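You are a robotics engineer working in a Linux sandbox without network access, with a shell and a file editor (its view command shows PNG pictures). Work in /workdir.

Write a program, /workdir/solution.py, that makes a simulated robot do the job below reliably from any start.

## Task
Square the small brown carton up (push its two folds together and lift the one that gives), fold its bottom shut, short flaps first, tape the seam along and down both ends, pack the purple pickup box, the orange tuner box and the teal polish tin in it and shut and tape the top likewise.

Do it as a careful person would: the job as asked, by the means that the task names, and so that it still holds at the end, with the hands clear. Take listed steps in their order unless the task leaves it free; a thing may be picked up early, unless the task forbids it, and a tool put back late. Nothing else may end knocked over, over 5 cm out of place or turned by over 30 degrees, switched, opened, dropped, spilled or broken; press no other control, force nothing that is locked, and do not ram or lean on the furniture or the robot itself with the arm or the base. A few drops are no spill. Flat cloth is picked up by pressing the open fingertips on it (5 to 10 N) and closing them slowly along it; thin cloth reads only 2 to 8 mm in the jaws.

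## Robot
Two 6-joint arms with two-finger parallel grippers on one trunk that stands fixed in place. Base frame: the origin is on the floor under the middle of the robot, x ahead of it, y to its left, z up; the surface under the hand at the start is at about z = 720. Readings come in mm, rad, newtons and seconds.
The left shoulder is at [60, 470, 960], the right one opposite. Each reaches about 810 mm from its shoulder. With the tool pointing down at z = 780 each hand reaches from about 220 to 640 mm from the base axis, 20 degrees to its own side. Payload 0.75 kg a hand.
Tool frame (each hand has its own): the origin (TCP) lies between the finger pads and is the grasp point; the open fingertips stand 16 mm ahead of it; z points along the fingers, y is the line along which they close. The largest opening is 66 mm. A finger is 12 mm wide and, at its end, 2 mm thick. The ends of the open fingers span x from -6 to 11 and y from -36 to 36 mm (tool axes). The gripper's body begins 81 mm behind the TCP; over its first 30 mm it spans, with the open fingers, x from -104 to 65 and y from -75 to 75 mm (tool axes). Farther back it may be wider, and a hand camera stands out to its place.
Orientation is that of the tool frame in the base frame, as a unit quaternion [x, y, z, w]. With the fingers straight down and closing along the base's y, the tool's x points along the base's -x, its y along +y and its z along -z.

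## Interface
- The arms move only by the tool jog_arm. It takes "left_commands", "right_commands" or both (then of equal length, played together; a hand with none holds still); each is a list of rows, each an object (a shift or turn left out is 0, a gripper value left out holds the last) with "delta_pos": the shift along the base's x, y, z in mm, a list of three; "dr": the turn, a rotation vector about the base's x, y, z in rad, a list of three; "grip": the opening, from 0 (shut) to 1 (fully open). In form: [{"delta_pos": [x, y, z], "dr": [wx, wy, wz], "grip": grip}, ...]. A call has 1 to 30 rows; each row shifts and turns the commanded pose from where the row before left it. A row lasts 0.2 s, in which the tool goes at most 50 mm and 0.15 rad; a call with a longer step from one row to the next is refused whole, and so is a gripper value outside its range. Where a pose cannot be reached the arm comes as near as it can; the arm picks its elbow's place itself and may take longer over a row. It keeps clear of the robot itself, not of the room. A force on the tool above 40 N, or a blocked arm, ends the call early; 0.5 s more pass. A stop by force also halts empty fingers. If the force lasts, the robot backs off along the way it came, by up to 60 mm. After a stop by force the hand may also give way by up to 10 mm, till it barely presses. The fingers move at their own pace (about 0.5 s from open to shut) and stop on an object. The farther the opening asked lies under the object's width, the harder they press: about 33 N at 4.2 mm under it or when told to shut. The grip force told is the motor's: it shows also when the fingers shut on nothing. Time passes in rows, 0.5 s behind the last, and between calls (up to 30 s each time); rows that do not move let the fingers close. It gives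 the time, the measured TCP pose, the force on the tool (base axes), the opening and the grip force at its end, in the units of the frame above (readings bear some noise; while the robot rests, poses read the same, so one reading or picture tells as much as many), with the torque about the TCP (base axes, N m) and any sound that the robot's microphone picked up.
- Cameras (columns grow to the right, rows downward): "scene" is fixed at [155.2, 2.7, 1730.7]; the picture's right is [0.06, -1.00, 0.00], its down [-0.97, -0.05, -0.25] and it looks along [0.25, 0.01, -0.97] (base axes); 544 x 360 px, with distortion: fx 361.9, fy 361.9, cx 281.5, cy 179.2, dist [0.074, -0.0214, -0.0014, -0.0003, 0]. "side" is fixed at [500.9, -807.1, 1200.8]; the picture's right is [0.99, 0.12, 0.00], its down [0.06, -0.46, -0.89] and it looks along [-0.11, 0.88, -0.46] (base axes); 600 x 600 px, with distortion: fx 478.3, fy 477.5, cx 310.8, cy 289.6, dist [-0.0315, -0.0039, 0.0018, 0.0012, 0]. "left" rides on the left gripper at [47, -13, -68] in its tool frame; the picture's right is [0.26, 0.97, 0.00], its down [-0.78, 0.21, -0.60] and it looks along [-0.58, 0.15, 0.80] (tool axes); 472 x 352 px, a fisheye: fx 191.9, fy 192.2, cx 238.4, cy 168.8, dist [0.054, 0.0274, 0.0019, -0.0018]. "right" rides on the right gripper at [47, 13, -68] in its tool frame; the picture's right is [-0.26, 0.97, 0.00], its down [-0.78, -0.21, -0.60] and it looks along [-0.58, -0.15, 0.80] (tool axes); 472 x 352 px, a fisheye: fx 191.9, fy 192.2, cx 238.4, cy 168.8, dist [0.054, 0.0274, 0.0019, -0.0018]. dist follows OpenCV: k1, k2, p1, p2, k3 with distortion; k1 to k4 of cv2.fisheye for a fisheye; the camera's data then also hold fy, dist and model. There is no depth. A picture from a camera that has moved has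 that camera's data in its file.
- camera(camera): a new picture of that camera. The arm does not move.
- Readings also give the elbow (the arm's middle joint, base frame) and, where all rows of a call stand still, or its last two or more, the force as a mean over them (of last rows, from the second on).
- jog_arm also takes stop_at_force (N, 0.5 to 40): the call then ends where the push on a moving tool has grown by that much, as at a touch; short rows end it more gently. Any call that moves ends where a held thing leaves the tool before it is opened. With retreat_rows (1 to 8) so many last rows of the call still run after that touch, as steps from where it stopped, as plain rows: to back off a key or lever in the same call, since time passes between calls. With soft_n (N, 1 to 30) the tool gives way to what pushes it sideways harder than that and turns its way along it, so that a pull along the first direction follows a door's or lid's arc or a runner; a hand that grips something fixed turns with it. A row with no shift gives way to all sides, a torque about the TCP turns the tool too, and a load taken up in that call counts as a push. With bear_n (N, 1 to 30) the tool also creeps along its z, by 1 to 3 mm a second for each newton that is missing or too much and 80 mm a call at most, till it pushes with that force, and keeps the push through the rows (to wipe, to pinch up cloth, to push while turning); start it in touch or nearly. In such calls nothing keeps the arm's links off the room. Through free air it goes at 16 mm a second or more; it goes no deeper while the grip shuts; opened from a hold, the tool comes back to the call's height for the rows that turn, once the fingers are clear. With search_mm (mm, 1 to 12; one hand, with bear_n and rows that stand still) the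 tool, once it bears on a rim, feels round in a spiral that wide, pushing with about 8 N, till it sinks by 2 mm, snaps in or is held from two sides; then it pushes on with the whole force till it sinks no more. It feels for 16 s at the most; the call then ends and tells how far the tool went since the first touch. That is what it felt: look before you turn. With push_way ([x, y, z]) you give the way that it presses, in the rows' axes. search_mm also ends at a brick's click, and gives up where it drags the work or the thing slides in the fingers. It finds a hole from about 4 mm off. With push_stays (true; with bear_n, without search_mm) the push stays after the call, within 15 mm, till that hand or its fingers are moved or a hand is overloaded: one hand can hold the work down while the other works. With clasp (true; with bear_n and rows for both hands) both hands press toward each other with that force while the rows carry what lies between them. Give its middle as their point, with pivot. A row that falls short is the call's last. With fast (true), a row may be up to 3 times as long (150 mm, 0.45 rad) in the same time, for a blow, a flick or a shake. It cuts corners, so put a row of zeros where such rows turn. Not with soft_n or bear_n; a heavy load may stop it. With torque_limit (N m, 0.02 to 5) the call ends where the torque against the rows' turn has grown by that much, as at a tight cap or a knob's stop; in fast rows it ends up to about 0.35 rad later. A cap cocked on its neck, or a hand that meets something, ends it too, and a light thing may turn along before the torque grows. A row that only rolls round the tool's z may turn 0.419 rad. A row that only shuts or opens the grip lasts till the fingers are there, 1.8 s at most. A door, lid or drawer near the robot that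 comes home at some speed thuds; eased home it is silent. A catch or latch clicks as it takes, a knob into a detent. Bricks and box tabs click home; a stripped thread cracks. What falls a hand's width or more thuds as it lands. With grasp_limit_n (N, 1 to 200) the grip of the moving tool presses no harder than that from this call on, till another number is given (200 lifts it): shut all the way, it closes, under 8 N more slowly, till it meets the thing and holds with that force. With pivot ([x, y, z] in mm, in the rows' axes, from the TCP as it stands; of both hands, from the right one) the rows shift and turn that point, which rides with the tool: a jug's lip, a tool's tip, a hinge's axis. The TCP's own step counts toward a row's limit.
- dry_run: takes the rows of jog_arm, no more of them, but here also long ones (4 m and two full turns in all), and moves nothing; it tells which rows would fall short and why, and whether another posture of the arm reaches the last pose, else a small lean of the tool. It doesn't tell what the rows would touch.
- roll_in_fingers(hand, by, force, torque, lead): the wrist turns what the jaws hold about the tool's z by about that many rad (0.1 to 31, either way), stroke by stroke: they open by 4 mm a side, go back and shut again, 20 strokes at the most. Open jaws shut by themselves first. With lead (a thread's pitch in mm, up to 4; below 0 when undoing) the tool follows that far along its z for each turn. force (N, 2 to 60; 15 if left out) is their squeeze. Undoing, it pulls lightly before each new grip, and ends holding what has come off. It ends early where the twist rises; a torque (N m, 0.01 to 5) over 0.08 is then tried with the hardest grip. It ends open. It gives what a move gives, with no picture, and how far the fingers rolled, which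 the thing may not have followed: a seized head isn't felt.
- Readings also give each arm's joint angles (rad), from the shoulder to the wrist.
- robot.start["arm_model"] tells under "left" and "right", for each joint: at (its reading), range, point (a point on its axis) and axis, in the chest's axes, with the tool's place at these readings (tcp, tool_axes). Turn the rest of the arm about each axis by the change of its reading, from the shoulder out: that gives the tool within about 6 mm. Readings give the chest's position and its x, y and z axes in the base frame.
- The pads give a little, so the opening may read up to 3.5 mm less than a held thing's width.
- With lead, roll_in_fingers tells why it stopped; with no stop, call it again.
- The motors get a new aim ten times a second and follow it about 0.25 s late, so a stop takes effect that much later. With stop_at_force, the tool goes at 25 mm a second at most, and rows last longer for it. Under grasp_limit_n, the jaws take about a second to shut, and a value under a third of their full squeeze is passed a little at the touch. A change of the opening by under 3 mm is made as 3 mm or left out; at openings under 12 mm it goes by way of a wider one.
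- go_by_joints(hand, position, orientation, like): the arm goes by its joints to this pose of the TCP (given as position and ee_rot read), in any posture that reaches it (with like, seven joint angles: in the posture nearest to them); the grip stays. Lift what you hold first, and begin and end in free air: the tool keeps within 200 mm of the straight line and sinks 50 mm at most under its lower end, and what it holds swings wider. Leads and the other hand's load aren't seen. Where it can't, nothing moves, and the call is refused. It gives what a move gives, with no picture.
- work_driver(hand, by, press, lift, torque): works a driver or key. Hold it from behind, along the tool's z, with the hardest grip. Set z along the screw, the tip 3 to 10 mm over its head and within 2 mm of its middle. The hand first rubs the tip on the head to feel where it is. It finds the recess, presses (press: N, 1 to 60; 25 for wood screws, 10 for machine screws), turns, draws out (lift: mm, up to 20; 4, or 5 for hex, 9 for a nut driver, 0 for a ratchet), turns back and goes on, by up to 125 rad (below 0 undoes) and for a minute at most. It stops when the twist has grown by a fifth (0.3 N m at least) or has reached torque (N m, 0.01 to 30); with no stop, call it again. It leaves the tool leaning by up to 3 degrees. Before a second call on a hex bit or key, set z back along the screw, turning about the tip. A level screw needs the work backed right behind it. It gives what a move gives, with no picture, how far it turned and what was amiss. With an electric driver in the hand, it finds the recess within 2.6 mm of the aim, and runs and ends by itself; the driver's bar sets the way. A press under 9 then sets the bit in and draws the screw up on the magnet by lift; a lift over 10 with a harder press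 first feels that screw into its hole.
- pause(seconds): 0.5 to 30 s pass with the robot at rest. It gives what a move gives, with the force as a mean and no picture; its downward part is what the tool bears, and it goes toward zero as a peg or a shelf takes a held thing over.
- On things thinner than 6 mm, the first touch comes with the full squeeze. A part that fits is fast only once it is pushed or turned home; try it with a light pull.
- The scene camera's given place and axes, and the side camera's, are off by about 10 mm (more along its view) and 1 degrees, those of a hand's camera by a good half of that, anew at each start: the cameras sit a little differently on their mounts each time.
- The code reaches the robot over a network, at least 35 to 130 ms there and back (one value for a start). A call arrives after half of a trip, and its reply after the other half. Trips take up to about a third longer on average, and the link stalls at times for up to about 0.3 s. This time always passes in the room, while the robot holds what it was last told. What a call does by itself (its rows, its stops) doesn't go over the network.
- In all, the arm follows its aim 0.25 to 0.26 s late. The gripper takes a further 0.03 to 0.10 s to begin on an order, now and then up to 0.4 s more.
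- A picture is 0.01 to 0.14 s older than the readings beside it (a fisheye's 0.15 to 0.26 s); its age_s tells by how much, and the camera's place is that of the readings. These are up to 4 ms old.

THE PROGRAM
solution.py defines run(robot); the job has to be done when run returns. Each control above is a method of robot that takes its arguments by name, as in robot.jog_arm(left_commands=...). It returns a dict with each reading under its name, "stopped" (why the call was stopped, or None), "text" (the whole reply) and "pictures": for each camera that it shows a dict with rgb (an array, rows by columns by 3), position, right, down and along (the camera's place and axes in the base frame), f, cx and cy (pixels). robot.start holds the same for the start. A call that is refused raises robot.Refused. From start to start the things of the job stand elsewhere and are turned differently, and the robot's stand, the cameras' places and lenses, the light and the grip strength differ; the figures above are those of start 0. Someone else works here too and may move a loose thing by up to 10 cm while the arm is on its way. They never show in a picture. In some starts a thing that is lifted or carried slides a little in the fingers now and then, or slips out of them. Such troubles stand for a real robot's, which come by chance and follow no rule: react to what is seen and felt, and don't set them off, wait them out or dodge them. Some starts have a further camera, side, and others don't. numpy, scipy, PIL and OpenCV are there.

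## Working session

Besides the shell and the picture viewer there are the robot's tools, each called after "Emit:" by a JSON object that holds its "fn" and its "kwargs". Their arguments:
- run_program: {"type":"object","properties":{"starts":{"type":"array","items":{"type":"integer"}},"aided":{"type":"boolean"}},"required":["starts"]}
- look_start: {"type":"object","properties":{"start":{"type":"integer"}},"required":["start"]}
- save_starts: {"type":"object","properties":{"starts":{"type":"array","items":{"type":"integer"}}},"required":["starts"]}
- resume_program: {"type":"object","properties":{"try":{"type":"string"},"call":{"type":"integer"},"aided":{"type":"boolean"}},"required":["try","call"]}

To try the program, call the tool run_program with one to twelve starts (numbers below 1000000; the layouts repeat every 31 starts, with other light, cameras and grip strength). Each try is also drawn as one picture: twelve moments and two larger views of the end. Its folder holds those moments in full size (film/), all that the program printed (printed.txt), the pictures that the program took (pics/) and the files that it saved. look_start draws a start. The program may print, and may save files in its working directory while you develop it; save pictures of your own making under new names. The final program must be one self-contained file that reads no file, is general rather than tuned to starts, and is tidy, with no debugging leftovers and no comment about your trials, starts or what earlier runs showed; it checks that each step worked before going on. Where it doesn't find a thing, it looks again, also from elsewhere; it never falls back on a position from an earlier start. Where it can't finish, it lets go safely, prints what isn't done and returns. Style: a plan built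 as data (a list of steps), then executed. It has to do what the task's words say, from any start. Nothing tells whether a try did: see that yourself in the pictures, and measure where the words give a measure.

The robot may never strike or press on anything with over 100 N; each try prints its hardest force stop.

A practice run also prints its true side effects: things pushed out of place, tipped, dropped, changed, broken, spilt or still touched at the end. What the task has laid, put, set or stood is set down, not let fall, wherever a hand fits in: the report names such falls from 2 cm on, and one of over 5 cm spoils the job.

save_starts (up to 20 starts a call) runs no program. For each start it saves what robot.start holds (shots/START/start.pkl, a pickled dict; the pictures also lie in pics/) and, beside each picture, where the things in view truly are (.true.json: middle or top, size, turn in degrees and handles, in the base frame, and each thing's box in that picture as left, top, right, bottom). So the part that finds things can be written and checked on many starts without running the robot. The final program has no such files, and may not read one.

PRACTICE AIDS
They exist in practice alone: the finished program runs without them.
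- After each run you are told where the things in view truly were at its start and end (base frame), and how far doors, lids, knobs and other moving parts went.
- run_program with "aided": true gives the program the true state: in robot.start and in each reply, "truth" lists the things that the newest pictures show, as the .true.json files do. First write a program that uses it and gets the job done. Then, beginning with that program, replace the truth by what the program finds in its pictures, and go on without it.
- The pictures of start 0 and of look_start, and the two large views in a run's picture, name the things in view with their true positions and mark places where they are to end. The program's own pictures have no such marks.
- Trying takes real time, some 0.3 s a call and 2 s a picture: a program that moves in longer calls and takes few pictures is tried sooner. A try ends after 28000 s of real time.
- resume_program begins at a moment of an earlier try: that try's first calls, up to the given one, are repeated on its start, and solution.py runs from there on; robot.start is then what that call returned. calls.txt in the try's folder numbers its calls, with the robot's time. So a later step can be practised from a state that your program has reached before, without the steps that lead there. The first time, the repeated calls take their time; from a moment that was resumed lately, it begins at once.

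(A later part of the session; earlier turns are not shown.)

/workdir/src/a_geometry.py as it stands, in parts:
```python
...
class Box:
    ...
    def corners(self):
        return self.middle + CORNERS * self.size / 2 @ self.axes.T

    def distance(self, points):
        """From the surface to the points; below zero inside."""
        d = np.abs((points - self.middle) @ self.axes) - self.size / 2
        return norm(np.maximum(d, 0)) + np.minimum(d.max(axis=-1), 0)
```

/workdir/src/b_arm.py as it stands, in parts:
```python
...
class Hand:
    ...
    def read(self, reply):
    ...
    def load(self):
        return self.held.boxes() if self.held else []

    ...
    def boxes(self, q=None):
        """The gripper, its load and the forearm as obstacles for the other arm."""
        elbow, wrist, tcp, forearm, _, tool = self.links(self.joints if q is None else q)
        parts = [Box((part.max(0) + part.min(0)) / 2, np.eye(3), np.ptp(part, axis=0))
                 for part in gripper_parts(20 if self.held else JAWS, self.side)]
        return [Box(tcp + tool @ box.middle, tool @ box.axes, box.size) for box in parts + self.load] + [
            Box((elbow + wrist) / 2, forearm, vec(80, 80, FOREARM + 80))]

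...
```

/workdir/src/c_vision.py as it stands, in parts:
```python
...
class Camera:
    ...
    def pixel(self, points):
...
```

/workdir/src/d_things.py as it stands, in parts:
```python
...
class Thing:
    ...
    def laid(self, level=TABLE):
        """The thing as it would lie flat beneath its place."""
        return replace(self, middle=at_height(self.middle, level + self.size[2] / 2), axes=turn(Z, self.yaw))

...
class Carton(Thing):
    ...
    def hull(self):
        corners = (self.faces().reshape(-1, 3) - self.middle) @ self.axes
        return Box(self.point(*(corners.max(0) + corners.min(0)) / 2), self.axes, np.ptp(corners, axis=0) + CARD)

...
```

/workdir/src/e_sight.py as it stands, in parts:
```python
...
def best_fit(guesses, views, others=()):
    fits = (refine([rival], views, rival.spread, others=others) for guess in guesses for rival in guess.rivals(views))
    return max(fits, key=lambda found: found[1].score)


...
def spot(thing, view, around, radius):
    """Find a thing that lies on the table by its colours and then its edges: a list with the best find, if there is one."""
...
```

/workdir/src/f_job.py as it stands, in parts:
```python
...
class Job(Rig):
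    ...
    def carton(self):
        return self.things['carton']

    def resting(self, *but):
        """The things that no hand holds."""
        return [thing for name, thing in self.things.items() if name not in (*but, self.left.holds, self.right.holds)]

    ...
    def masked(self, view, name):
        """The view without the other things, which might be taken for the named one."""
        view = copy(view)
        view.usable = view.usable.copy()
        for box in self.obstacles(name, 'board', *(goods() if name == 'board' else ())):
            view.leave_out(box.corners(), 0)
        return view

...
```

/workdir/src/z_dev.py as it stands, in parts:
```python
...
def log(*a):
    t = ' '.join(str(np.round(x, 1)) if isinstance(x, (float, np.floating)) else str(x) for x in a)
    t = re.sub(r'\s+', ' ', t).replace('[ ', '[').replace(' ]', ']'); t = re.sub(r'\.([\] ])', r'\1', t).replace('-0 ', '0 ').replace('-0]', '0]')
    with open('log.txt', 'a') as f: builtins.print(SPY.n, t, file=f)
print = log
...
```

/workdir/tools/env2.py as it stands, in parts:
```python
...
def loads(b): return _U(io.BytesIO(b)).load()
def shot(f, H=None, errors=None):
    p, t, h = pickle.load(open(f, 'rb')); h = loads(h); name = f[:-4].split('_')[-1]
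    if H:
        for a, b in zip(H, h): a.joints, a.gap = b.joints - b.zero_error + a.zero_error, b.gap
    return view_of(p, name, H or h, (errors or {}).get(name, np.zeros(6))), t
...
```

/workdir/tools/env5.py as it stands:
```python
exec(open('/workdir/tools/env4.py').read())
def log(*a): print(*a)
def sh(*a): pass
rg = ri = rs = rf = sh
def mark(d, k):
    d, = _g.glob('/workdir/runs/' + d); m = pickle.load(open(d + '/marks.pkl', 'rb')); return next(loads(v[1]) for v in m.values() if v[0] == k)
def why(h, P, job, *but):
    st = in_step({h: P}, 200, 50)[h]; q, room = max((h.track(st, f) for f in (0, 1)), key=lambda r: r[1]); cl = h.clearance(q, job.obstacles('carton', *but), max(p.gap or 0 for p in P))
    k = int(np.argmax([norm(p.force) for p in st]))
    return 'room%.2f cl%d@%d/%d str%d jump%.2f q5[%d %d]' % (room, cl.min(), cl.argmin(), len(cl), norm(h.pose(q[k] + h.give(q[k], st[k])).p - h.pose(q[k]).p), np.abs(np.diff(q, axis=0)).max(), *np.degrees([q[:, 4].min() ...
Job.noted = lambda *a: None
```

```bash
cd /workdir && awk '$1>=470&&$1<=620' runs/104_start3088/log.txt | cut -c1-170; cat tools/raw.py
```

```text
471  look carton m0.66 n226 err [-4 2 0] th0 [-1 -1 2 3] C[419 -175 772] d-52 th88
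475  look purple m0.75 n161 err [3 0 -1]
479  look purple m0.75 n161 err [2 0 -1]
479  spot [295 62 88] 0 0 0 0.15
482  close purple box 1.43 [-1 1 0]
485 astride l e[0 0 -1] f[1 0 1] o66 in [1 -1 11] C [-421 299] z [729.0, 769.0] tilt 0 dy0 C[419 -175] d-52 
486 held l e[-1 -1 -2] f[1 -1 3] o54 in [-1 2 10] C [-424 299] z [729.0, 769.0] tilt 0 dy-1 C[419 -175] d-52 
489 low l e[2 0 -1] f[-2 2 -2] o54 in [-2 3 9] C [-264 48] z [730.0, 773.0] tilt 2 dy-1 C[419 -175] d-52 
492 down l e[3 -3 3] f[-4 4 5] o54 in [-2 3 10] C [-258 48] z [720.0, 760.0] tilt 0 dy0 C[419 -175] d-52 
493 open l e[3 -4 3] f[1 -1 0] o66 in [-1 4 9] C [-257 48] z [720.0, 760.0] tilt 0 dy0 C[419 -175] d-52 
500  look purple m0.72 n89 err [1 2 0]
504  look purple m0.74 n88 err [1 2 0]
507  close purple box 1.42 [1 -1 0]
511 astride r e[2 0 4] f[-2 -4 1] o66 in [28 3 9] C [-257 48] z [720.0, 760.0] tilt 0 dy0 C[419 -175] d-52 
512 held r e[1 1 4] f[-1 -2 4] o54 in [28 2 9] C [-257 49] z [720.0, 760.0] tilt 0 dy0 C[419 -175] d-52 
515 over r e[-1 1 -1] f[3 2 -2] o53 in [28 1 10] C [7 4] z [904.0, 946.0] tilt 1 dy0 C[419 -175] d-52 
517 inside r e[1 2 0] f[-2 -2 -2] o53 in [28 1 9] C [9 5] z [791.0, 833.0] tilt 1 dy0 C[419 -175] d-52 
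519 down r e[0 -1 0] f[0 1 -2] o53 in [28 2 10] C [10 2] z [730.0, 772.0] tilt 1 dy0 C[419 -175] d-52 
520 open r e[-1 -1 0] f[0 0 1] o66 in [30 2 16] C [9 3] z [724.0, 767.0] tilt 4 dy0 C[419 -176] d-52 
522 again r e[-1 -1 0] f[0 0 3] o54 in [30 1 14] C [9 2] z [724.0, 767.0] tilt 4 dy0 C[419 -176] d-52 
523 at end r e[0 0 1] f[-2 -2 -1] o54 in [29 0 14] C [57 6] z [735.0, 792.0] tilt 21 dy0 C[419 -176] d-52 
524 open r e[2 1 2] f[-1 -3 1] o66 in [37 -2 30] C [66 5] z [727.0, 767.0] tilt 0 dy0 C[419 -175] d-52 
529  look carton m0.68 n221 err [-3 1 0] th0 [-1 -1 2 3] C[419 -175 772] d-52 th88
530  look purple m0.69 n32 err [-1 1 -1]
530 == 9 pack the orange box t1017
534  look orange m0.74 n156 err [2 0 0]
538  look orange m0.74 n156 err [2 0 0]
538  spot [295 62 88] 0 0 0 0.05
541  close orange box 1.22 [1 2 0]
545 astride l e[-2 3 -2] f[1 -1 0] o66 in [3 -4 13] C [-330 280] z [729.0, 774.0] tilt 0 dy1 C[419 -175] d-52 
546 held l e[-2 3 -3] f[1 0 4] o49 in [3 1 12] C [-335 281] z [729.0, 774.0] tilt 0 dy0 C[419 -175] d-52 
549 low l e[1 -1 0] f[-2 3 -1] o49 in [2 3 11] C [-263 44] z [731.0, 779.0] tilt 2 dy0 C[419 -175] d-52 
552 down l e[2 -3 3] f[-4 4 4] o49 in [1 3 11] C [-258 44] z [720.0, 765.0] tilt 0 dy1 C[419 -175] d-52 
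553 open l e[3 -3 3] f[1 -1 0] o66 in [1 3 12] C [-258 44] z [720.0, 765.0] tilt 0 dy1 C[419 -175] d-52 
560  look orange m0.78 n85 err [0 0 -1]
564  look orange m0.75 n85 err [0 0 -1]
567  close orange box 1.12 [1 1 0]
571 astride r e[-1 -1 1] f[-1 -3 1] o66 in [25 0 6] C [-258 44] z [720.0, 765.0] tilt 0 dy1 C[419 -175] d-52 
572 held r e[-1 0 1] f[-2 -4 2] o48 in [25 1 5] C [-259 44] z [720.0, 765.0] tilt 0 dy1 C[419 -175] d-52 
575 over r e[-1 1 0] f[0 0 -1] o48 in [26 0 6] C [-18 4] z [906.0, 952.0] tilt 1 dy1 C[419 -175] d-52 
576 inside r e[-1 0 1] f[1 0 -1] o48 in [26 1 7] C [-18 4] z [793.0, 840.0] tilt 1 dy1 C[419 -175] d-52 
578 down r e[-2 -2 2] f[1 0 -1] o48 in [26 1 6] C [-17 2] z [735.0, 781.0] tilt 1 dy2 C[419 -175] d-52 
579 open r e[-1 -1 2] f[1 1 0] o63 in [30 -2 16] C [-14 2] z [724.0, 772.0] tilt 4 dy2 C[419 -175] d-52 
583 again r e[-1 -1 -2] f[1 0 3] o49 in [28 2 15] C [-17 2] z [724.0, 773.0] tilt 5 dy3 C[419 -175] d-52 
584 at end r e[2 -2 -2] f[-1 -2 -2] o49 in [28 2 15] C [-62 6] z [729.0, 791.0] tilt 22 dy3 C[418 -174] d-53 
585 open r e[2 -1 -1] f[-1 -3 0] o66 in [32 2 25] C [-65 6] z [727.0, 772.0] tilt 0 dy4 C[418 -174] d-53 
590  look carton m0.67 n226 err [-3 5 0] th0 [0 -2 0 4] C[418 -174 772] d-52 th87
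591  look orange m0.84 n8 err [0 1 -1]
591  look orange m0.43 n25 err [288 222 -44]
591 pack the orange box: the orange box is not in the carton
591 TROUBLE [('pack', 2687)] [(524, 'purple pickup box')]
596  l e[-5 0 4] f[1 1 0] r e[2 5 -6] f[2 0 2] C[418 -174 772] d-52 th87
600  look carton m0.67 n225 err [-3 4 0] th0 [0 -3 1 3] C[418 -174 772] d-52 th88
617 pack the orange box: the orange box is not to be seen
617 TROUBLE [('pack', 2664), ('find_again', 1489), ('find', 1485)] [(524, 'purple pickup box')]
"""raw.py RUN n... : the saved pictures side by side"""
import sys, glob, pickle, numpy as np, cv2
ims = []
for n in sys.argv[2:]:
    f, = glob.glob('/workdir/runs/%s/s%04d_*.pkl' % (sys.argv[1], int(n))); p, t, _ = pickle.load(open(f, 'rb')); im = p['rgb']; ims.append(cv2.resize(im, (im.shape[1] * 400 // im.shape[0], 400)))
    for k, v in t.items():
        if 'gun' in k: print(n, k, v['centre'], v['yaw'], v['tilt'], v.get('foot_top_z'), 'seen at', v['n'])
cv2.imwrite('/workdir/view/m.png', np.hstack(ims)[..., ::-1])
```

```bash
cd /workdir && cat > /tmp/q.py <<'E'
import pickle, cv2, numpy as np
def im(d, n): return pickle.load(open('/workdir/runs/%s/s%04d_scene.pkl' % (d, n), 'rb'))[0]['rgb']
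a = im('104_start3074', 407); b = im('104_start3088', 591); c = im('104_start3074', 303)
def crop(i, x, y, w=200, h=170): return cv2.resize(i[y:y+h, x:x+w], None, fx=2.6, fy=2.6, interpolation=cv2.INTER_CUBIC)
top = np.hstack([cv2.resize(a, (780, 516)), cv2.resize(b, (780, 516))])
bot = np.hstack([crop(c, 250, 90), crop(a, 250, 90), crop(b, 250, 90)])
cv2.imwrite('/workdir/view/m.png', np.vstack([top, bot])[..., ::-1])
E
python3 /tmp/q.py; cat src/e_sight.py
```

```text
# ---------------------------------------------------------------------------------------------------------------------
# Looking: pictures, finding things in them, and the calibration of cameras and joints
# ---------------------------------------------------------------------------------------------------------------------
def mounted(view, zero_error, mount_error):
    """Where a hand's camera truly was, given the errors of the joints' zeros and of its mount."""
    told, true = view.hand.pose(view.told), view.hand.pose(view.told + zero_error)
    camera = view.given.moved(np.r_[told.R @ mount_error[:3], told.R @ mount_error[3:]])
    return camera.moved(np.r_[true.p - told.p, turn_between(told.R, true.R)], told.p)


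def view_of(picture, name, hands, error):
    view = View(picture)
    view.name, view.hand = name, next((hand for hand in hands if hand.name == name), None)
    if view.hand:
        view.told = view.hand.joints - view.hand.zero_error
        view.camera = mounted(view, view.hand.zero_error, view.hand.mount_error)
    else:
        view.camera = view.given.moved(error)
    for hand in hands:
        elbow, wrist, tcp, forearm, _, tool = hand.links(hand.joints)
        parts = gripper_parts(hand.gap, hand.side)
        for part in parts[:3] if hand is view.hand else parts:
            view.leave_out(tcp + part @ tool.T, 7 if hand is view.hand else 2)
        if hand is not view.hand:
            cube = CORNERS @ forearm.T * 36
            for a, b in ((hand.shoulder, elbow), (elbow, wrist), (wrist, tcp - tool[:, 2] * 150)):
                view.leave_out(np.concatenate([a + cube, b + cube]), 2)
    return view


def refine(things, views, spread=(12, 12, 4), blurs=(4, 3, 2, 1.5, 1, 0.8, 0.7), others=()):
    """The things moved onto their edges in the views, and how well they match there. Others may hide them."""
    count = len(spread) * len(things)
    screens = [box.corners()[BOX_FACES] for other in others for box in other.boxes()]

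    def moved(values):
        return [thing.moved(by) for thing, by in zip(things, values[:count].reshape(len(things), -1))]

    def model(values):
        shown, result = moved(values), []
        for view, by in zip(views, values[count:].reshape(-1, 6)):
            outline = outline_of(shown, view.camera.place)
            result.append((view, view.camera.moved(by), Outline(outline.edges, np.concatenate([outline.faces, *screens]))))
        return result

    wobbles = [vec(2, 2, 2, 0.4, 0.4, 0.4) * (view.name != 'scene' and len(views) > 1) for view in views]
    spreads = np.concatenate([np.tile(spread, len(things)), *wobbles])
    result = fit(model, np.zeros(len(spreads)), spreads, blurs)
    return moved(result.values), result


def best_fit(guesses, views, others=()):
    fits = (refine([rival], views, rival.spread, others=others) for guess in guesses for rival in guess.rivals(views))
    return max(fits, key=lambda found: found[1].score)


def fit_close(thing, view):
    """A box or the tin as a hand sees it from close by, and how well its edges and colours match.

    At this range a few mm shift the picture far, so the fit starts from many places and heights."""
    def model(by):
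        camera = view.camera.moved([0, 0, by[3], 0, 0, 0])
        return [(view, camera, thing.moved(by[:3]).outline(camera.place))]

    def rated(start):
        result = fit(model, np.zeros(4), (8, 8, 3, 6), start=start)
        found = thing.moved(result.values[:3])
        top = found.middle[2] + found.size[2] / 2 - result.values[3]
        colours = locate(view, found.paint(), top, found.middle, 0, [found.yaw], 2.5)[0][0]
        return result.score + 80 * colours, found, result.match + colours

    return max(map(rated, product(range(-10, 11, 5), range(-10, 11, 5), [0], (-5, 2, 9))), key=lambda found: found[0])[1:]


def sweep(thing, views, radius, yaws, count=4):
    """The few places near a thing's own that lay its outline best on edges in views from afar, with their scores."""
    dx, dy = np.meshgrid(*[np.arange(-radius, radius + 1, 3.0)] * 2)
    scores = np.zeros((len(yaws), *dx.shape))
    for view in views:
        slopes = [cv2.Sobel(view.marks, -1, *order, scale=0.2) for order in ((1, 0), (0, 1))]
        layers = []
        for angle in np.arange(0, 180, 22.5):
            size = norm(slopes[0] * cosd(angle) + slopes[1] * sind(angle)).astype(np.float32)
            size = size ** 2 / (size ** 2 + 0.07 ** 2)
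            layers.append((cv2.GaussianBlur(size, (0, 0), 0.8) - cv2.GaussianBlur(size, (0, 0), 5)) * view.usable)
        for score, yaw in zip(scores, yaws):
            outline = thing.moved([0, 0, yaw]).outline(view.camera.place)
            which, share, pixels, normals = outline.pieces(view, view.camera, 9, everywhere=True)
            points = outline.points(which, share)
            steps = [(view.camera.pixel(points + way * 40) - view.camera.pixel(points - way * 40)) / 80 for way in (X, Y)]
            for pixel, normal, a, b in zip(pixels, normals, *steps):
                layer = layers[round(azimuth(normal) / 22.5) % 8]
                score += sample(layer, pixel + dx[..., None] * a + dy[..., None] * b)
    found = []
    for _ in range(count):
        k, row, column = np.unravel_index(scores.argmax(), scores.shape)
        found.append((scores[k, row, column], thing.moved([dx[row, column], dy[row, column], yaws[k]])))
        scores[max(k - 2, 0):k + 3, max(row - 3, 0):row + 4, max(column - 3, 0):column + 4] = -np.inf
    return found


def tint_meter(views):
    """A function that counts the pixels of a gun's strongly coloured parts: those that show such a colour, and all."""
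    def cover(gun):
        sums, bodies = np.zeros(2), [(body, 255) for body in gun.bodies()]
        for view, tint in zip(views, tints):
            mask, behind = np.zeros(tint.shape[:2], np.uint8), (view.camera.place - gun.middle) @ gun.axes[:, 2] < 0
            for body, value in bodies + [(gun.middle + Gun.SIDE_PLATE @ gun.axes.T, 0)] * int(behind):
                hull = cv2.convexHull(np.round(view.camera.pixel(body).clip(-5e3, 5e3) * 16).astype(np.int32))
                cv2.fillConvexPoly(mask, hull, value, cv2.LINE_AA, 4)
            sums += mask.ravel().astype(np.float32) @ tint.reshape(-1, 2) / 255
        return sums

    tints = []
    for view in views:
        strength = view.redness + view.yellowness
        vivid = above(strength, np.percentile(strength[view.usable > 0], 80) + 0.25, 0.3)
        tints.append(np.dstack([vivid * view.usable, view.usable]).astype(np.float32))
    return cover


def tinted(gun, views):
    """The shift and turn at which the held gun best covers the strong colours in the views, and how well it does."""
    def cover(by):
        return meter(gun.moved([*by[:3], 0, *by[3:]]))

    meter = tint_meter(views)
    _, by = minimise(lambda by: 8 * norm(by / vec(8, 4, 4, 8, 2)) ** 2 + cover(by) @ (-2, 1),
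                     (0, 12), (0, 8), (0, 8), (0, 5, -5, 10, -10, 15), (0, 3))
    vivid, area = cover(by)
    return by, vivid / (area + 200)


def spot_fallen(views, around, radius):
    """The gun in whichever way it rests, found by its red handle and fitted by its strong colours, or None."""
    def fitted(gun):
        cost, by = descend(lambda by: meter(gun.moved(by)) @ (-2, 1), (0, 0, 0), (12, 12, 6))
        return cost, gun.moved(by)

    meter, guesses = tint_meter(views), []
    for view in views:
        peaks = locate(view, [('red', slab(0, 0, 105, 22))], TABLE + 38, around, radius, range(0, 180, 10), 4.0)
        score, yaw, place = max(peaks, key=lambda peak: peak[0])
        for (axes, height), about in product(Gun.RESTING, (0, 180) if score > 0.25 else ()):
            gun = Gun(Z * (TABLE + height), turn(Z, yaw + about) @ axes)
            guesses.append(gun.moved([*(place - gun.point(*Gun.HANDLE - 8 * X))[:2], 0]))
    fits = [fitted(gun) for gun in sorted(guesses, key=lambda gun: meter(gun) @ (-2, 1))[:14]]
    log('  fallen', *['%d:%s' % (c, np.r_[g.middle[:2], g.yaw, g.axes[2, 1:] * 10].round()) for c, g in sorted(fits, key=lambda f: f[0])[:5:2]])
    _, gun = min(fits, key=lambda found: found[0], default=(0, None))
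    return gun if gun and gun.red_handle(views) > 5 else None


def on_handle(gun, view):
    """The gun moved till its handle lies on the red band that the holding hand sees, and how clear the band's sides are.

    The band's width at either end tells how far that end is from the camera."""
    def redness(along, across):
        points = gun.middle + (face + along[:, None, None] * X + across[:, None] * Y) @ gun.axes.T
        return cv2.GaussianBlur(sample(red, view.camera.pixel(points)), (0, 0), 2).clip(0)

    def side(best):
        lean, column = np.unravel_index(best, sums.shape)
        return across[column] + leans[lean] * vec(-0.05, 0.05)

    red = view.rgb.astype(np.float32) @ np.float32((1, -2, 1))
    face, eye = vec(*Gun.FACE), (view.camera.place - gun.middle) @ gun.axes
    along, across, leans = np.arange(-8, -90, -1.0), np.arange(-25, 25, 0.1), np.arange(-160, 161, 2)
    band = redness(along, across)
    slope = np.gradient(band / (band.max(1, keepdims=True) + 20), axis=1)
    columns = np.arange(len(across))[:, None] + leans[:, None, None] * np.linspace(-0.5, 0.5, len(along))
    sums = sample(slope, np.stack(np.broadcast_arrays(columns, np.arange(len(along))), -1)).sum(2)
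    left, right = side(sums.argmax()), side(sums.argmin())
    middle, scale, ahead = (left + right) / 2, Gun.BREADTH / np.maximum(right - left, 5), np.arange(-23, 37, 0.25)
    end = ahead[np.gradient(redness(ahead, middle[0] + np.arange(-4, 5)).mean(1)).argmin()]
    head, tail, tip = (eye + (face + (x, middle[k], 0) - eye) * scale[k]
                       for x, k in ((along[0], 0), (along[-1], 1), (end, 0)))
    way = unit(head - tail)
    turned = gun.moved([0, 0, 0, *np.degrees(np.cross(X, way))])
    shift = gun.point(*head + way * ((tip - head) @ way)) - turned.point(*face)
    return replace(turned, middle=turned.middle + shift), min(sums.max(), -sums.min())


def slot_depth(carton, view):
    """How much darker the flat carton is where the slots between its upper flaps should be."""
    along, out = np.meshgrid(np.arange(-14, 15, 2.0), np.r_[-112:-58:4, 60:114:4])
    points = carton.at(-1, 1) + along[..., None] * carton.axes[:, 0] + out[..., None] * carton.axes[:, 2]
    pixels = view.camera.pixel(points)
    tones = sample(view.tone, pixels)[(sample(view.usable, pixels) > 0.99).all(1)]
    return np.median(tones) - tones.mean(0).min() if len(tones) else 0.0


def spot(thing, view, around, radius):
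    """Find a thing that lies on the table by its colours and then its edges: a list with the best find, if there is one."""
    top = TABLE + 8 if isinstance(thing, Carton) else thing.middle[2] + thing.size[2] / 2 * (not isinstance(thing, Tin))
    plain = len(thing.paint()) == 1
    yaws = [0] if isinstance(thing, Tin) else range(0, 180 if plain else 360, 4 if plain else 6)
    peaks = locate(view, thing.paint(), top, around, radius, yaws, 4.0 if plain and len(yaws) > 1 else 2.5)
    peaks, fits = sorted(peaks, key=lambda peak: -peak[0]), []
    needed = 0.97 if isinstance(thing, Block) and thing.colour != 'any' else 0
    for k, (score, yaw, place) in enumerate(peaks):
        if score < max(0.25, 0.8 * peaks[0][0]) or len(fits) > 3 or any(abs(wrap(yaw - peak[1])) < 20 for peak in peaks[:k]):
            continue
        guess = thing.placed(place, yaw)
        if isinstance(thing, Carton):
            guess = max(guess, guess.moved([0, 0, 180]), key=lambda carton: slot_depth(carton, view))
        (found,), result = best_fit([guess], [view])
        if result.match > max(0.3, needed - score) and (not isinstance(thing, Gun) or found.red_handle([view]) > 3):
            fits.append((score + result.match / 3, found))
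    return [found for _, found in sorted(fits, key=lambda found: found[0])[-1:]]


def find_leaflet(view):
    """A leaning wall that stands for the leaflet, set on the edge of its white face that is nearest to the robot."""
    white = cv2.morphologyEx((view.colours['white'] * view.usable > 0.7).astype(np.uint8), cv2.MORPH_CLOSE, np.ones((5, 5)))
    _, labels, stats, _ = cv2.connectedComponentsWithStats(white)
    points = view.camera.on_level(np.argwhere(labels > 0)[:, ::-1], TABLE)
    inside = (points[:, 0] > 480) & (points[:, 0] < 1100) & (np.abs(points[:, 1]) < 650)
    parts = labels[labels > 0]
    if inside.sum() < 300:
        return []
    hull = cv2.convexHull(points[inside & (parts == np.bincount(parts[inside]).argmax()), :2].astype(np.float32))[:, 0]
    hull = cv2.approxPolyDP(hull, 8, True)[:, 0]
    a, b = max(zip(hull, np.roll(hull, -1, 0)), key=lambda side: side[0][1] - side[1][1])
    axes = turn(Z, azimuth(a - b) - 90) @ turn(Y, 20)
    return [Box(at_height((a + b) / 2, TABLE) + axes @ vec(50, 0, 140), axes, vec(100, max(norm(a - b), 420) + 30, 300))]


def align(view, things):
    """How the view's camera has to be moved to see the things where they are taken to be, or None."""
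    outline = outline_of(things, view.camera.place)

    def model(by):
        return [(view, view.given.moved(by), outline)]

    spread, step = ([16] * 3 + [4] * 3, 3) if view.hand else ([14] * 3 + [1.5] * 3, 1)
    tries = np.concatenate([np.zeros((1, 3)), CORNERS, np.eye(3) * 2, np.eye(3) * -2]) * step
    rough = max((fit(model, np.zeros(6), spread, (7, 6, 5, 4, 3, 2, 1.5), np.r_[0, 0, 0, angles]) for angles in tries),
                key=lambda result: result.score)
    fine = fit(model, np.zeros(6), spread, (2, 1.5, 1, 1), rough.values)
    return fine.values if fine.match > 0.42 and fine.count > 50 else None


def bundle(things, starts, hands, blurs):
    """Fit the things, the cameras and the joints' zeros together, from how each view is taken to lie off.

    Sets the hands' errors and the views' cameras; a view that fits ill with the rest is left out."""
    wobble, first = [1.5, 1.5, 1.5, 0.3, 0.3, 0.3], 24 + 3 * len(things)

    def parts(values):
        arms = {hand: (np.radians(part[:6]), part[6:]) for hand, part in zip(hands, values[:24].reshape(2, 12))}
        moved = [thing.moved(by) for thing, by in zip(things, values[24:first].reshape(-1, 3))]
        return moved, arms, dict(zip(starts, values[first:].reshape(-1, 6)))

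    def model(values):
        moved, arms, offs = parts(values)
        outline = outline_of(moved, None)
        return [(view, (mounted(view, *arms[view.hand]) if view.hand else view.given).moved(by), outline)
                for view, by in offs.items()]

    while True:
        spread = np.concatenate([[1.5, 1.5, 1.5, 4, 1.5, 3, 4, 4, 7, 0.6, 0.6, 0.6] * 2, [30, 30, 3] * len(things),
                                 *(wobble if view.hand else [10, 10, 10, 1, 1, 1] for view in starts)])
        start = np.concatenate([*(np.r_[np.degrees(hand.zero_error), hand.mount_error] for hand in hands),
                                np.zeros(3 * len(things)), *starts.values()])
        moved, arms, offs = parts(fit(model, np.zeros(len(spread)), spread, blurs, start).values)
        odd = {view: norm(by / wobble) for view, by in offs.items() if view.hand}
        if max(odd.values(), default=0) < 4.5:
            break
        del starts[max(odd, key=odd.get)]
    for hand in hands:
        hand.zero_error, hand.mount_error = arms[hand]
    return moved, offs


def calibrate(things, views, hands):
    """Make all views agree, first on the first thing alone. Gives the things and how each view of use lay off."""
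    starts = {view: align(view, things[:1]) for view in views}
    (lead,), offs = bundle(things[:1], {v: by for v, by in starts.items() if by is not None}, hands, (1, 1.5, 1.5, 1, 1))
    before = views[0].camera
    for view in views:
        view.camera = mounted(view, view.hand.zero_error, view.hand.mount_error) if view.hand else view.given
        view.camera = view.camera.moved(offs.get(view, np.zeros(6)))
    others = [thing.placed(views[0].camera.on_level(before.pixel(thing.middle), thing.middle[2]), thing.yaw)
              for thing in things[1:]]
    others, _ = refine(others, views, blurs=(6, 5, 4, 3, 2, 1.5))
    starts = {view: offs.get(view, np.zeros(6)) for view in views if view.hand or view in offs}
    return bundle([lead, *others], starts, hands, (3, 2, 1.5, 1, 1, 0.8))
```

View /workdir/view/m.png

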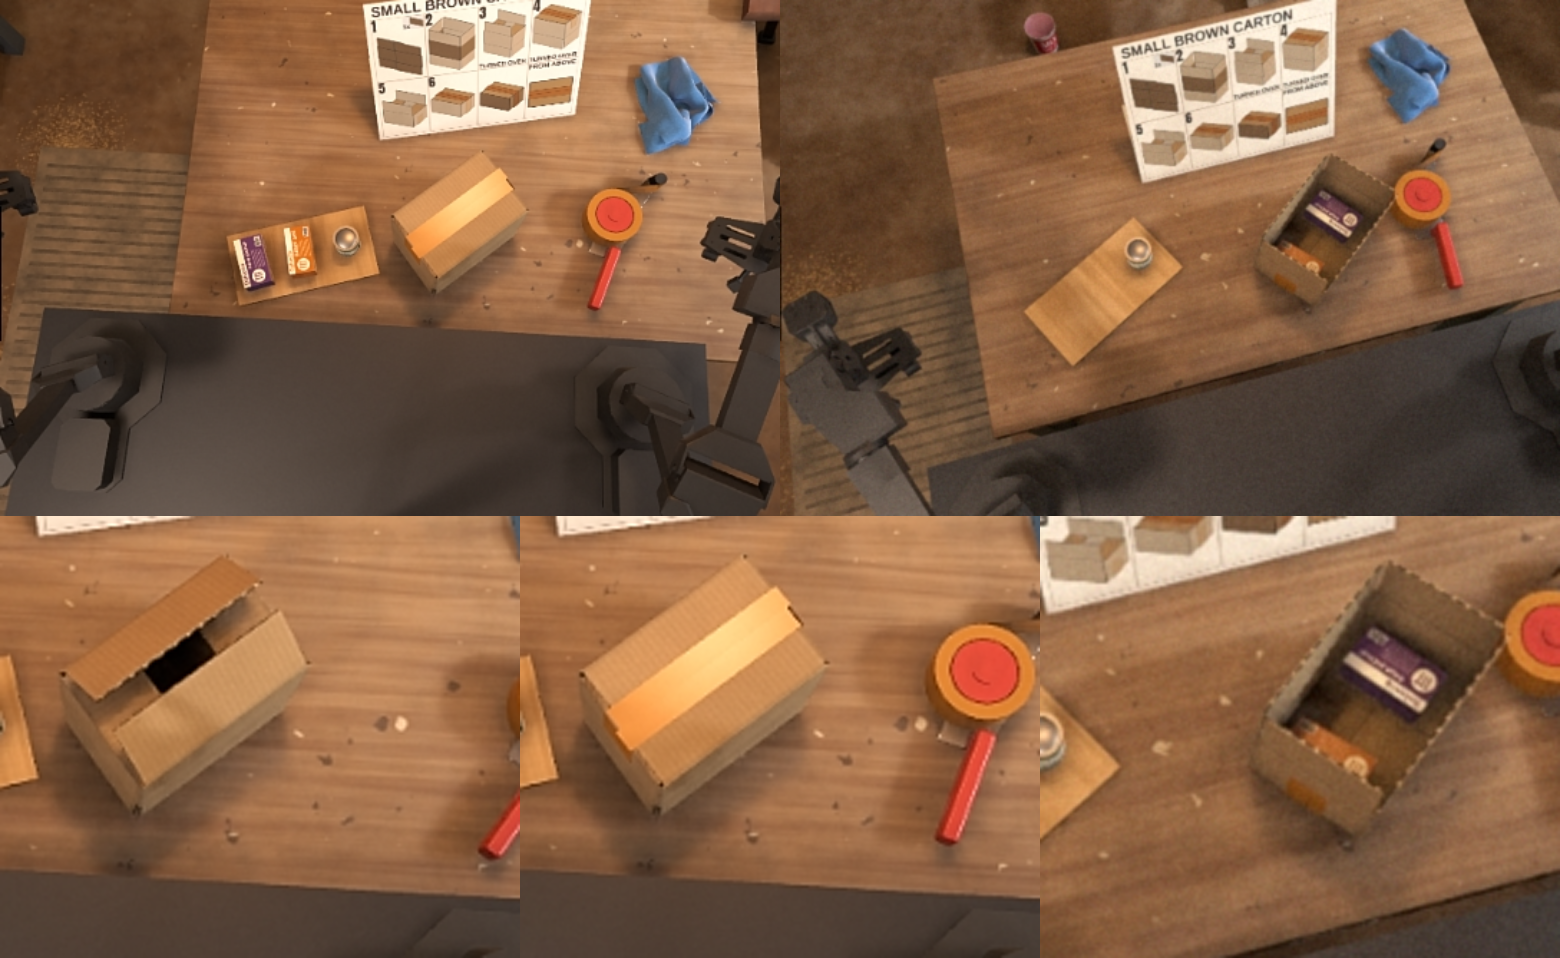

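```bash
cd /workdir && ls runs | sed 's/_start.*//' | uniq -c | tail -22 | tr '\n' ' '; cat tools/env4.py; cat > /tmp/q.py <<'E'
import glob, re
rows = []
for d in sorted(glob.glob('/workdir/runs/0[89]*') + glob.glob('/workdir/runs/1*')):
    try: L = open(d + '/log.txt').read().split('\n')
    except Exception: continue
    for i, l in enumerate(L):
        if re.match(r'\d+ open r', l):
            for j in range(i + 1, min(i + 4, len(L))):
                if 'again' in L[j] or 'TROUBLE' in L[j]: break
                m = re.match(r'(\d+)  look (purple|orange|tin) m(\S+) n(\d+)', L[j])
                if m: rows.append((m[2], float(m[3]), int(m[4]), d[14:], m[1], L[j + 1][:60] if 'look' in L[j + 1] and L[j+1].split()[0] == m[1] else '')); break
import numpy as np
for k in ('purple', 'orange', 'tin'):
    r = [x for x in rows if x[0] == k]; print(k, len(r), 'match', np.percentile([x[1] for x in r], [0, 5, 25, 50]).round(2), 'n', np.percentile([x[2] for x in r], [0, 5, 25, 50]))
    bad = [x for x in r if x[1] <= 0.3 or x[2] <= 12]; print('  unseen', len(bad))
    for x in bad[-14:]: print('    ', *x[1:])
E
python3 /tmp/q.py
```

```text
     12 082      12 083      12 084       1 085       8 087       8 088       5 089      12 090       2 091      12 092      12 093      12 094      12 095      12 096      12 097       1 098      12 099       1 100       1 101      12 102       1 103      12 104 exec(open('/workdir/tools/env2.py').read())
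_z = open('/workdir/src/z_dev.py').read()
exec(_z[_z.index('def true_carton'):_z.index('def true_things')]); exec(_z[_z.index('def gun_true'):_z.index('def true_gun')])
def job_of(d):
    m = pickle.load(open(d + '/marks.pkl', 'rb')); return loads(m[max(m)][1])
def shots(d, *ns):
    job = job_of(d); V = []
    for n in ns:
        f, = _g.glob('%s/s%04d_*.pkl' % (d, n)); v, t = shot(f, None, job.errors); V.append(v); job.left, job.right = job.hands = loads(pickle.load(open(f, 'rb'))[2])
    return job, V, t
def crop(im, px, half, scale):
    x, y = (np.asarray(px) * scale).astype(int); im = cv2.copyMakeBorder(im, half, half, half, half, cv2.BORDER_CONSTANT); x = np.clip(x, 0, im.shape[1] - 2 * half); y = np.clip(y, 0, im.shape[0] - 2 * half); return im[y:y + 2 * half, x:x + 2 * half]
purple 111 match [0.34 0.62 0.69 0.75] n [12.  19.  27.5 32. ]
  unseen 1
     0.55 12 090_start69 792 
orange 110 match [0.05 0.45 0.7  0.78] n [ 5.  8. 12. 17.]
  unseen 33
     0.92 11 097_start3028 592 
     0.45 12 099_start3022 593 
     0.76 8 099_start3049 733 
     0.9 11 099_start3050 595 
     0.87 12 099_start3059 613 
     0.83 9 102_start3069 584 
     0.6 8 102_start3071 821 
     0.81 8 102_start3088 622 
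     0.76 11 102_start3095 639 
     0.65 12 104_start3076 588 
     0.58 9 104_start3080 661 
     0.77 12 104_start3082 597 
     0.8 12 104_start3083 629 
     0.84 8 104_start3088 591 591  look orange m0.43 n25 err [288 222 -44]
tin 107 match [0.44 0.49 0.54 0.58] n [13.  19.2 37.  41. ]
  unseen 0
```

```bash
cd /workdir && sed -n '1,150p' src/j_pack.py; sed -n '/^class View/,/^class /p' src/c_vision.py | head -70; sed -n '/^def locate/,/^def /p' src/c_vision.py
```

```text
# ---------------------------------------------------------------------------------------------------------------------
# Turning the carton over and packing it
# ---------------------------------------------------------------------------------------------------------------------
TURNING, PACKING = (385, -125, -70), (418, -195, -52)
AXLE, FLOOR, CARRYING, STOWING_TILT = 60, TABLE + 2 * CARD, TABLE + 245, 24
ENDS = {'purple box': 54, 'orange box': -54}


def clasping(carton, stance, height, angle, back, push):
    """The left tip, on which the carton turns, and the right fingers, which turn it by its other end wall."""
    along, middle = carton.axes[:, 0], at_height(carton.middle, TABLE + height)
    half = along * (LONG / 2 + CARD + back)
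    driver = turn(along, angle) @ aim(carton.yaw + 180, 90 - 12 * cosd(angle), 180)
    return (Pose.touching(middle - half + Z * 8, aim(carton.yaw + stance[0], stance[1]), TIP_HIGH, 0, along * push),
            Pose.touching(middle + half, driver, TIP, 40, -along * push))


def turning(carton, stance):
    start = 2 * LONG_HINGE + FLAP - AXLE
    return [clasping(carton, stance, *stage) for stage in (
        (start + 60, 0, 45, 0), (start, 0, 25, 0), (start, 0, 4, 0), (start, 0, 0, 13),
        *((180, angle, 0, 13) for angle in range(0, 181, 15)),
        (AXLE + 35, 180, 0, 13), (AXLE, 180, 0, 13), (AXLE, 180, 0, 1), (AXLE + 4, 180, 30, 0), (AXLE + 150, 180, 45, 0))]


def turning_site(job):
    """The least cost of turning the carton over, and the place for it."""
    def cost(place):
        carton = standing_carton(*place, BOTTOM)
        return (job.effort(job.both(turning(carton, (-15, 54))), 'carton')
                + lack(room_for(carton, job.obstacles('carton')), 36)
                + job.effort({hand: [cornering(carton, hand, 52, 45)] for hand in job.hands}, 'carton')
                + norm(np.subtract(place, TURNING) / (400, 400, 100)))

    return minimise(cost, (385, 345), (-125, -80, -35), (-70, -54))


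def turn_over(job):
    def stance_for(carton):
        return min(((round(job.effort(job.both(turning(carton, stance)), 'carton'), 1), stance)
                    for stance in product((-15, -25, 0, 15), (54, 48, 60))), key=lambda found: found[0])

    if job.carton.upper_end == TOP:
        return
    bring(job, *with_gun_aside(job, turning_site)[1])
    stance = stance_for(job.carton)[1]
    for hand, path in job.both(turning(job.carton, stance)).items():
        job.reach(hand, path, 'carton')
    carton = job.check('carton', *job.hands)
    _, ready, near, clasped, lifted, *rolls, low, down, eased, back, clear = turning(carton, stance)
    job.settle(job.both([ready]))
    job.move(job.both([near, clasped]), speed=25)
    sh(job, 'clasped %s' % (stance,), *job.hands)
    job.move(job.both([lifted]), speed=50)
    sh(job, 'lifted', *job.hands)
    job.move(job.both(rolls), spin=28)
    sh(job, 'rolled', *job.hands)
    job.move(job.both([low]), speed=50)
    sh(job, 'low', *job.hands)
    job.move(job.both([down]), speed=20)
    sh(job, 'down', *job.hands)
    job.move(job.both([eased]), speed=30)
    sh(job, 'eased', *job.hands)
    job.move(job.both([back, clear]), speed=70)
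    job.things['carton'] = standing_carton(*carton.middle[:2], carton.yaw, TOP)
    job.see('carton')


def astride(thing, side, tilt, ahead=0, depth=8):
    """Open fingers across a box or a tin, with the tool tilted along it or so far to the side of that."""
    yaw = thing.yaw + side
    return Pose(thing.middle + heading(yaw) * ahead + Z * (thing.size[2] / 2 - depth), aim(yaw, tilt), JAWS)


def leaning(grip, lean):
    return grip.turned(np.cross(grip.R[:, 1], Z), lean, grip.p - Z * 8)


def holding(held, thing):
    """The hand's pose that brings the thing in it to this place."""
    R = thing.axes @ held.axes.T
    return Pose(thing.middle - R @ held.middle, R)


def sides_of(thing):
    return range(0, 360, 20 if isinstance(thing, Tin) else 180)


def packing_grip(thing, side):
    """The hand has to keep to the carton's far wall, so it takes a box off its middle."""
    return astride(thing, side, STOWING_TILT, -2 if isinstance(thing, Tin) else 21, min(9, thing.size[2] - 35))


def stowed(carton, along, height, lean=0):
    """The hand's pose in the carton, so far along it, so high above the table and leaning so far toward that end."""
    far = heading(carton.yaw + 90)
    return Pose(at_height(carton.middle + carton.axes[:, 0] * along + far * 28, TABLE + height),
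                turn(far, -lean) @ aim(carton.yaw + 90, STOWING_TILT))


def stowing(job, name, grip):
    """From the grip to as deep in the carton as the hand fits: a box a little toward its end, the tin between the boxes."""
    between = np.clip(sum(job.packed.values()) / 2 - 1, -15, 15)
    end = stowed(job.carton, ENDS[name] / 4 if name in ENDS else between, 51)
    return [replace(pose, p=at_height(pose.p, CARRYING), gap=None) for pose in (grip, end)] + [end + Z * 60, end]


def beside_carton(job, hand, grip):
    """The cost of coming to a grip near the carton, or near the end of the arm's reach."""
    near = np.array([hand.joints_near(grip.back(distance), hand.joints) for distance in (0, 32, 65)])
    return 3 * lack(hand.clearance(near, [job.carton.hull()]).min(), 30) + 2 * lack(585 - hand.span(grip), 50)


def carrying_effort(job, hand, name, grip, path):
    """The cost of taking the thing by the grip and going along the path."""
    span = max(map(hand.span, in_step({hand: [grip, *path]}, 200, 50)[hand]))
    return (strain(hand, [grip.back(65), grip, *path], job.obstacles(name, 'carton'))[0]
            + beside_carton(job, hand, grip) + 2 * lack(595 - span, 25))


def best_packing(job, name, thing):
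    """The least cost at which the right hand packs the thing from where it is, and the side from which it grips."""
    def cost(side):
        grip = packing_grip(thing, side)
        return carrying_effort(job, job.right, name, grip, stowing(job, name, grip))

    outward = azimuth(thing.middle - job.right.shoulder) - thing.yaw
    side = min(sides_of(thing), key=lambda side: abs(wrap(side - outward)))
    return cost(side), side


def pick(job, hand, name, gripping, force, lean=0):
    """Take a box or the tin, after a last look with the hand's own camera. Leaning pads bring it into line with them."""
    thing = job.check_closely(name, hand)
    level = gripping(thing)
    grip = leaning(level, lean)
    job.settle({hand: grip.back(32)}, within=1.5, speed=70)
    job.move({hand: grip}, speed=40)
    ri(job, 'astride', hand, name)
    if hand.miss[2] > 7:
        raise Trouble(f'a finger has landed on the {name}')
    job.grasp(hand, name, thing.size[1] - 6, thing.size[1] + 4 + abs(lean) / 3, force)
    held, hand.source = thing.within(hand.at), hand.at
    hand.held = replace(held, middle=held.middle * (1, 0, 1), axes=thing.within(level).axes)
    ri(job, 'held', hand, name)


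def set_down(job, hand, name, end):
class View:
    """A picture with its camera, and which of its pixels are not taken up by the robot."""

    def __init__(self, picture):
        self.given = self.camera = Camera.of(picture)
        self.rgb, self.hand, self.told = picture['rgb'], None, None
        red, green, blue = np.log(cv2.GaussianBlur(self.rgb.astype(np.float32), (0, 0), 0.7) + 6).transpose(2, 0, 1)
        self.tone, self.redness, self.yellowness = (red + green + blue) / 3, red - green, green - blue
        self.marks = np.dstack([self.tone, 2.0 * self.yellowness - 2.4 * self.redness, 0.5 * (red - blue)])
        self.usable = np.zeros(self.tone.shape, np.float32)
        self.usable[3:-3, 3:-3] = 1
        if self.camera.fisheye:
            rows, columns = np.indices(self.tone.shape)
            self.usable *= np.hypot(columns - self.camera.centre[0], rows - self.camera.centre[1]) < 226

    def leave_out(self, points, margin=3):
        """Ignore the pixels covered by the convex body with these corners."""
        pairs = (points[:, None] + points[None]).reshape(-1, 3) / 2
        ahead = pairs[unit(pairs - self.camera.place) @ self.camera.axes[:, 2] > 0.15]
        if len(ahead):
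            hull = cv2.convexHull(np.round(self.camera.pixel(ahead)).astype(np.int32))
            cv2.fillPoly(self.usable, [hull], 0)
            cv2.polylines(self.usable, [hull], True, 0, 2 * margin + 1)

    @cached_property
    def colours(self):
        """How much each pixel is of each named colour, from 0 to 1, judged against the table's own colour."""
        x, y = np.meshgrid(np.arange(220, 590, 8.0), np.arange(-600, 380, 8.0))
        pixels = self.camera.pixel(np.dstack([x, y, np.full_like(x, TABLE)]))
        planes = np.dstack([self.tone, self.redness, self.yellowness])
        seen = sample(planes, pixels)[sample(self.usable, pixels) > 0.99]
        seen = seen if len(seen) > 50 else planes[self.usable > 0]
        tone, redness, yellowness = np.median(seen, axis=0)
        r, y = (self.redness - redness) / (redness + yellowness), (self.yellowness - yellowness) / (redness + yellowness)
        hue = np.degrees(np.arctan2(self.yellowness, self.redness) - np.percentile(np.arctan2(seen[:, 2], seen[:, 1]), 36))
        maps = {'card': above(hue, 3.8, 4) * above(r + y, -0.45, 0.2) * above(-hue, -25, 5),
                'purple': above(-y, 0.65, 0.3) * above(r, -0.45, 0.2),
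                'orange': above(r + y, 0.55, 0.4) * above(y, 0.2, 0.2),
                'red': above(r, 0.55, 0.3) * above(-y, -0.3, 0.3),
                'white': above(-r - y, 0.35, 0.2) * above(self.tone - tone, 0.4, 0.2),
                'grey': above(-r - y, 0.25, 0.3)}
        maps['any'] = np.max(list(maps.values()), axis=0)
        weakest = np.log(self.rgb.min(2) + 6.0)
        maps['pale'] = above(weakest - cv2.GaussianBlur(weakest, (0, 0), 4), 0.08, 0.16)
        return {name: share.astype(np.float32) for name, share in maps.items()}

    def edge_strength(self, pixels, normals, offsets):
        """How much like an edge the picture is, from 0 to 1, at the offsets across each piece of outline."""
        along = normals[..., ::-1] * (1, -1)
        grid = pixels[:, None] + normals[:, None] * offsets[:, None]
        change = sum(sample(self.marks, grid + (along * a + normals * 0.8)[:, None])
                     - sample(self.marks, grid + (along * a - normals * 0.8)[:, None]) for a in (-3, -1, 1, 3)) / 4
        size = norm(change)
        crest = (size >= np.roll(size, 1, 1)) & (size >= np.roll(size, -1, 1))
        crest[:, 0] = crest[:, -1] = False
        return crest * size ** 2 / (size ** 2 + 0.07 ** 2) * (sample(self.usable, grid) > 0.99)


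@dataclass
class Outline:
def locate(view, paint, z, around, radius, yaws, cell=3.0):
    """For each yaw: how well and where, at the height z, the patches of colour stand out from what is round them."""
    reach = np.arange(-70, 71) * cell
    u, v = np.meshgrid(reach, reach)
    half = int(max(np.hypot(u, v)[shape(u, v) < 15].max() for _, shape in paint) / cell) + 1
    u, v = np.meshgrid(*[np.arange(-half, half + 1) * cell] * 2)
    x, y = np.meshgrid(*[np.arange(-int(radius / cell) - half, int(radius / cell) + half + 1) * cell] * 2)
    pixels = view.camera.pixel(at_height(around, z) + x[..., None] * X + y[..., None] * Y)
    maps = {name: (sample(view.colours[name], pixels) - 0.15) * sample(view.usable, pixels) for name, _ in paint}
    peaks = []
    for yaw in yaws:
        score = 0
        for name, shape in paint:
            d = shape(u * cosd(yaw) + v * sind(yaw), v * cosd(yaw) - u * sind(yaw))
            inside, ring = d < 0, (d > 2) & (d < 15)
            kernel = (inside / inside.sum() - ring / ring.sum()) / len(paint)
            score = score + cv2.matchTemplate(maps[name], kernel.astype(np.float32), cv2.TM_CCORR)
        row, column = np.unravel_index(score.argmax(), score.shape)
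        peaks.append((score[row, column], yaw, at_height(around, z) + vec(x[0, column + half], y[row + half, 0], 0)))
    return peaks
```

```bash
cd /workdir && sed -n '/^def shot/,/^def /p' tools/env2.py | head -20; cat > /tmp/q.py <<'E'
exec(open('/workdir/tools/env5.py').read())
import re
out = []
for d in sorted(_g.glob('/workdir/runs/09[3-9]*') + _g.glob('/workdir/runs/10[24]*')):
    try: L = open(d + '/log.txt').read().split('\n'); M = pickle.load(open(d + '/marks.pkl', 'rb'))
    except Exception: continue
    jobs = {v[0]: (n, v[1]) for n, v in M.items()}
    for k, name in ((8, 'purple box'), (9, 'orange box'), (10, 'tin')):
        if k not in jobs: continue
        n = jobs[k + 1][0] if k + 1 in jobs else 591 if '104_start3088' in d and k == 9 else None
        if n is None or not _g.glob('%s/s%04d_scene.pkl' % (d, n)): continue
        job = loads(jobs[k][1]); thing = job.things[name]
        if k + 1 in jobs: job = loads(jobs[k + 1][1])
        v, t = shot('%s/s%04d_scene.pkl' % (d, n), None, job.errors)
        job.things[name] = thing
        g = spot(thing.laid(), job.masked(v, name), job.carton.middle, 300)
        if g:
            (f,), r = best_fit(g, [v], job.resting(name, 'board'))
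            print(d[14:], name, f.middle.round(), 'm%.2f n%d' % (r.match, r.count), 'hull %.0f' % job.carton.hull().distance(f.middle), flush=True)
            if '104_start3088' in d:
                m = job.masked(v, name); im = (v.rgb * (0.5 + 0.5 * m.usable[..., None])).astype(np.uint8); im = cv2.resize(im, None, fx=2, fy=2)
                for p in v.camera.pixel(f.boxes()[0].corners()): cv2.circle(im, tuple((p * 2).astype(int)), 2, (0, 255, 0), -1)
                cv2.imwrite('/workdir/view/m.png', im[..., ::-1])
        out.append(bool(g))
print(len(out), sum(out))
E
OMP_NUM_THREADS=1 python3 /tmp/q.py
```

```text
def shot(f, H=None, errors=None):
    p, t, h = pickle.load(open(f, 'rb')); h = loads(h); name = f[:-4].split('_')[-1]
    if H:
        for a, b in zip(H, h): a.joints, a.gap = b.joints - b.zero_error + a.zero_error, b.gap
    return view_of(p, name, H or h, (errors or {}).get(name, np.zeros(6))), t
SURVEYS = sorted(_g.glob('/workdir/runs/06[12]_*'))
def last_truth(d): return pickle.load(open(sorted(_g.glob(d + '/s*.pkl'))[-1], 'rb'))[1]
093_start113 tin [200.  87. 745.] m0.42 n41 hull 249
093_start115 tin [ 244. -136.  745.] m0.48 n41 hull 47
094_start138 orange box [ 714. -229.  742.] m0.59 n32 hull 167
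099_start3047 purple box [678. -70. 740.] m0.48 n26 hull 211
099_start3049 tin [ 615. -489.  745.] m0.74 n9 hull 249
102_start3073 purple box [699.  35. 740.] m0.37 n26 hull 282
102_start3088 purple box [677. 101. 740.] m0.45 n28 hull 301
104_start3076 tin [201. 109. 745.] m0.35 n43 hull 238
104_start3088 orange box [671. 104. 742.] m0.45 n25 hull 298
239 9
```

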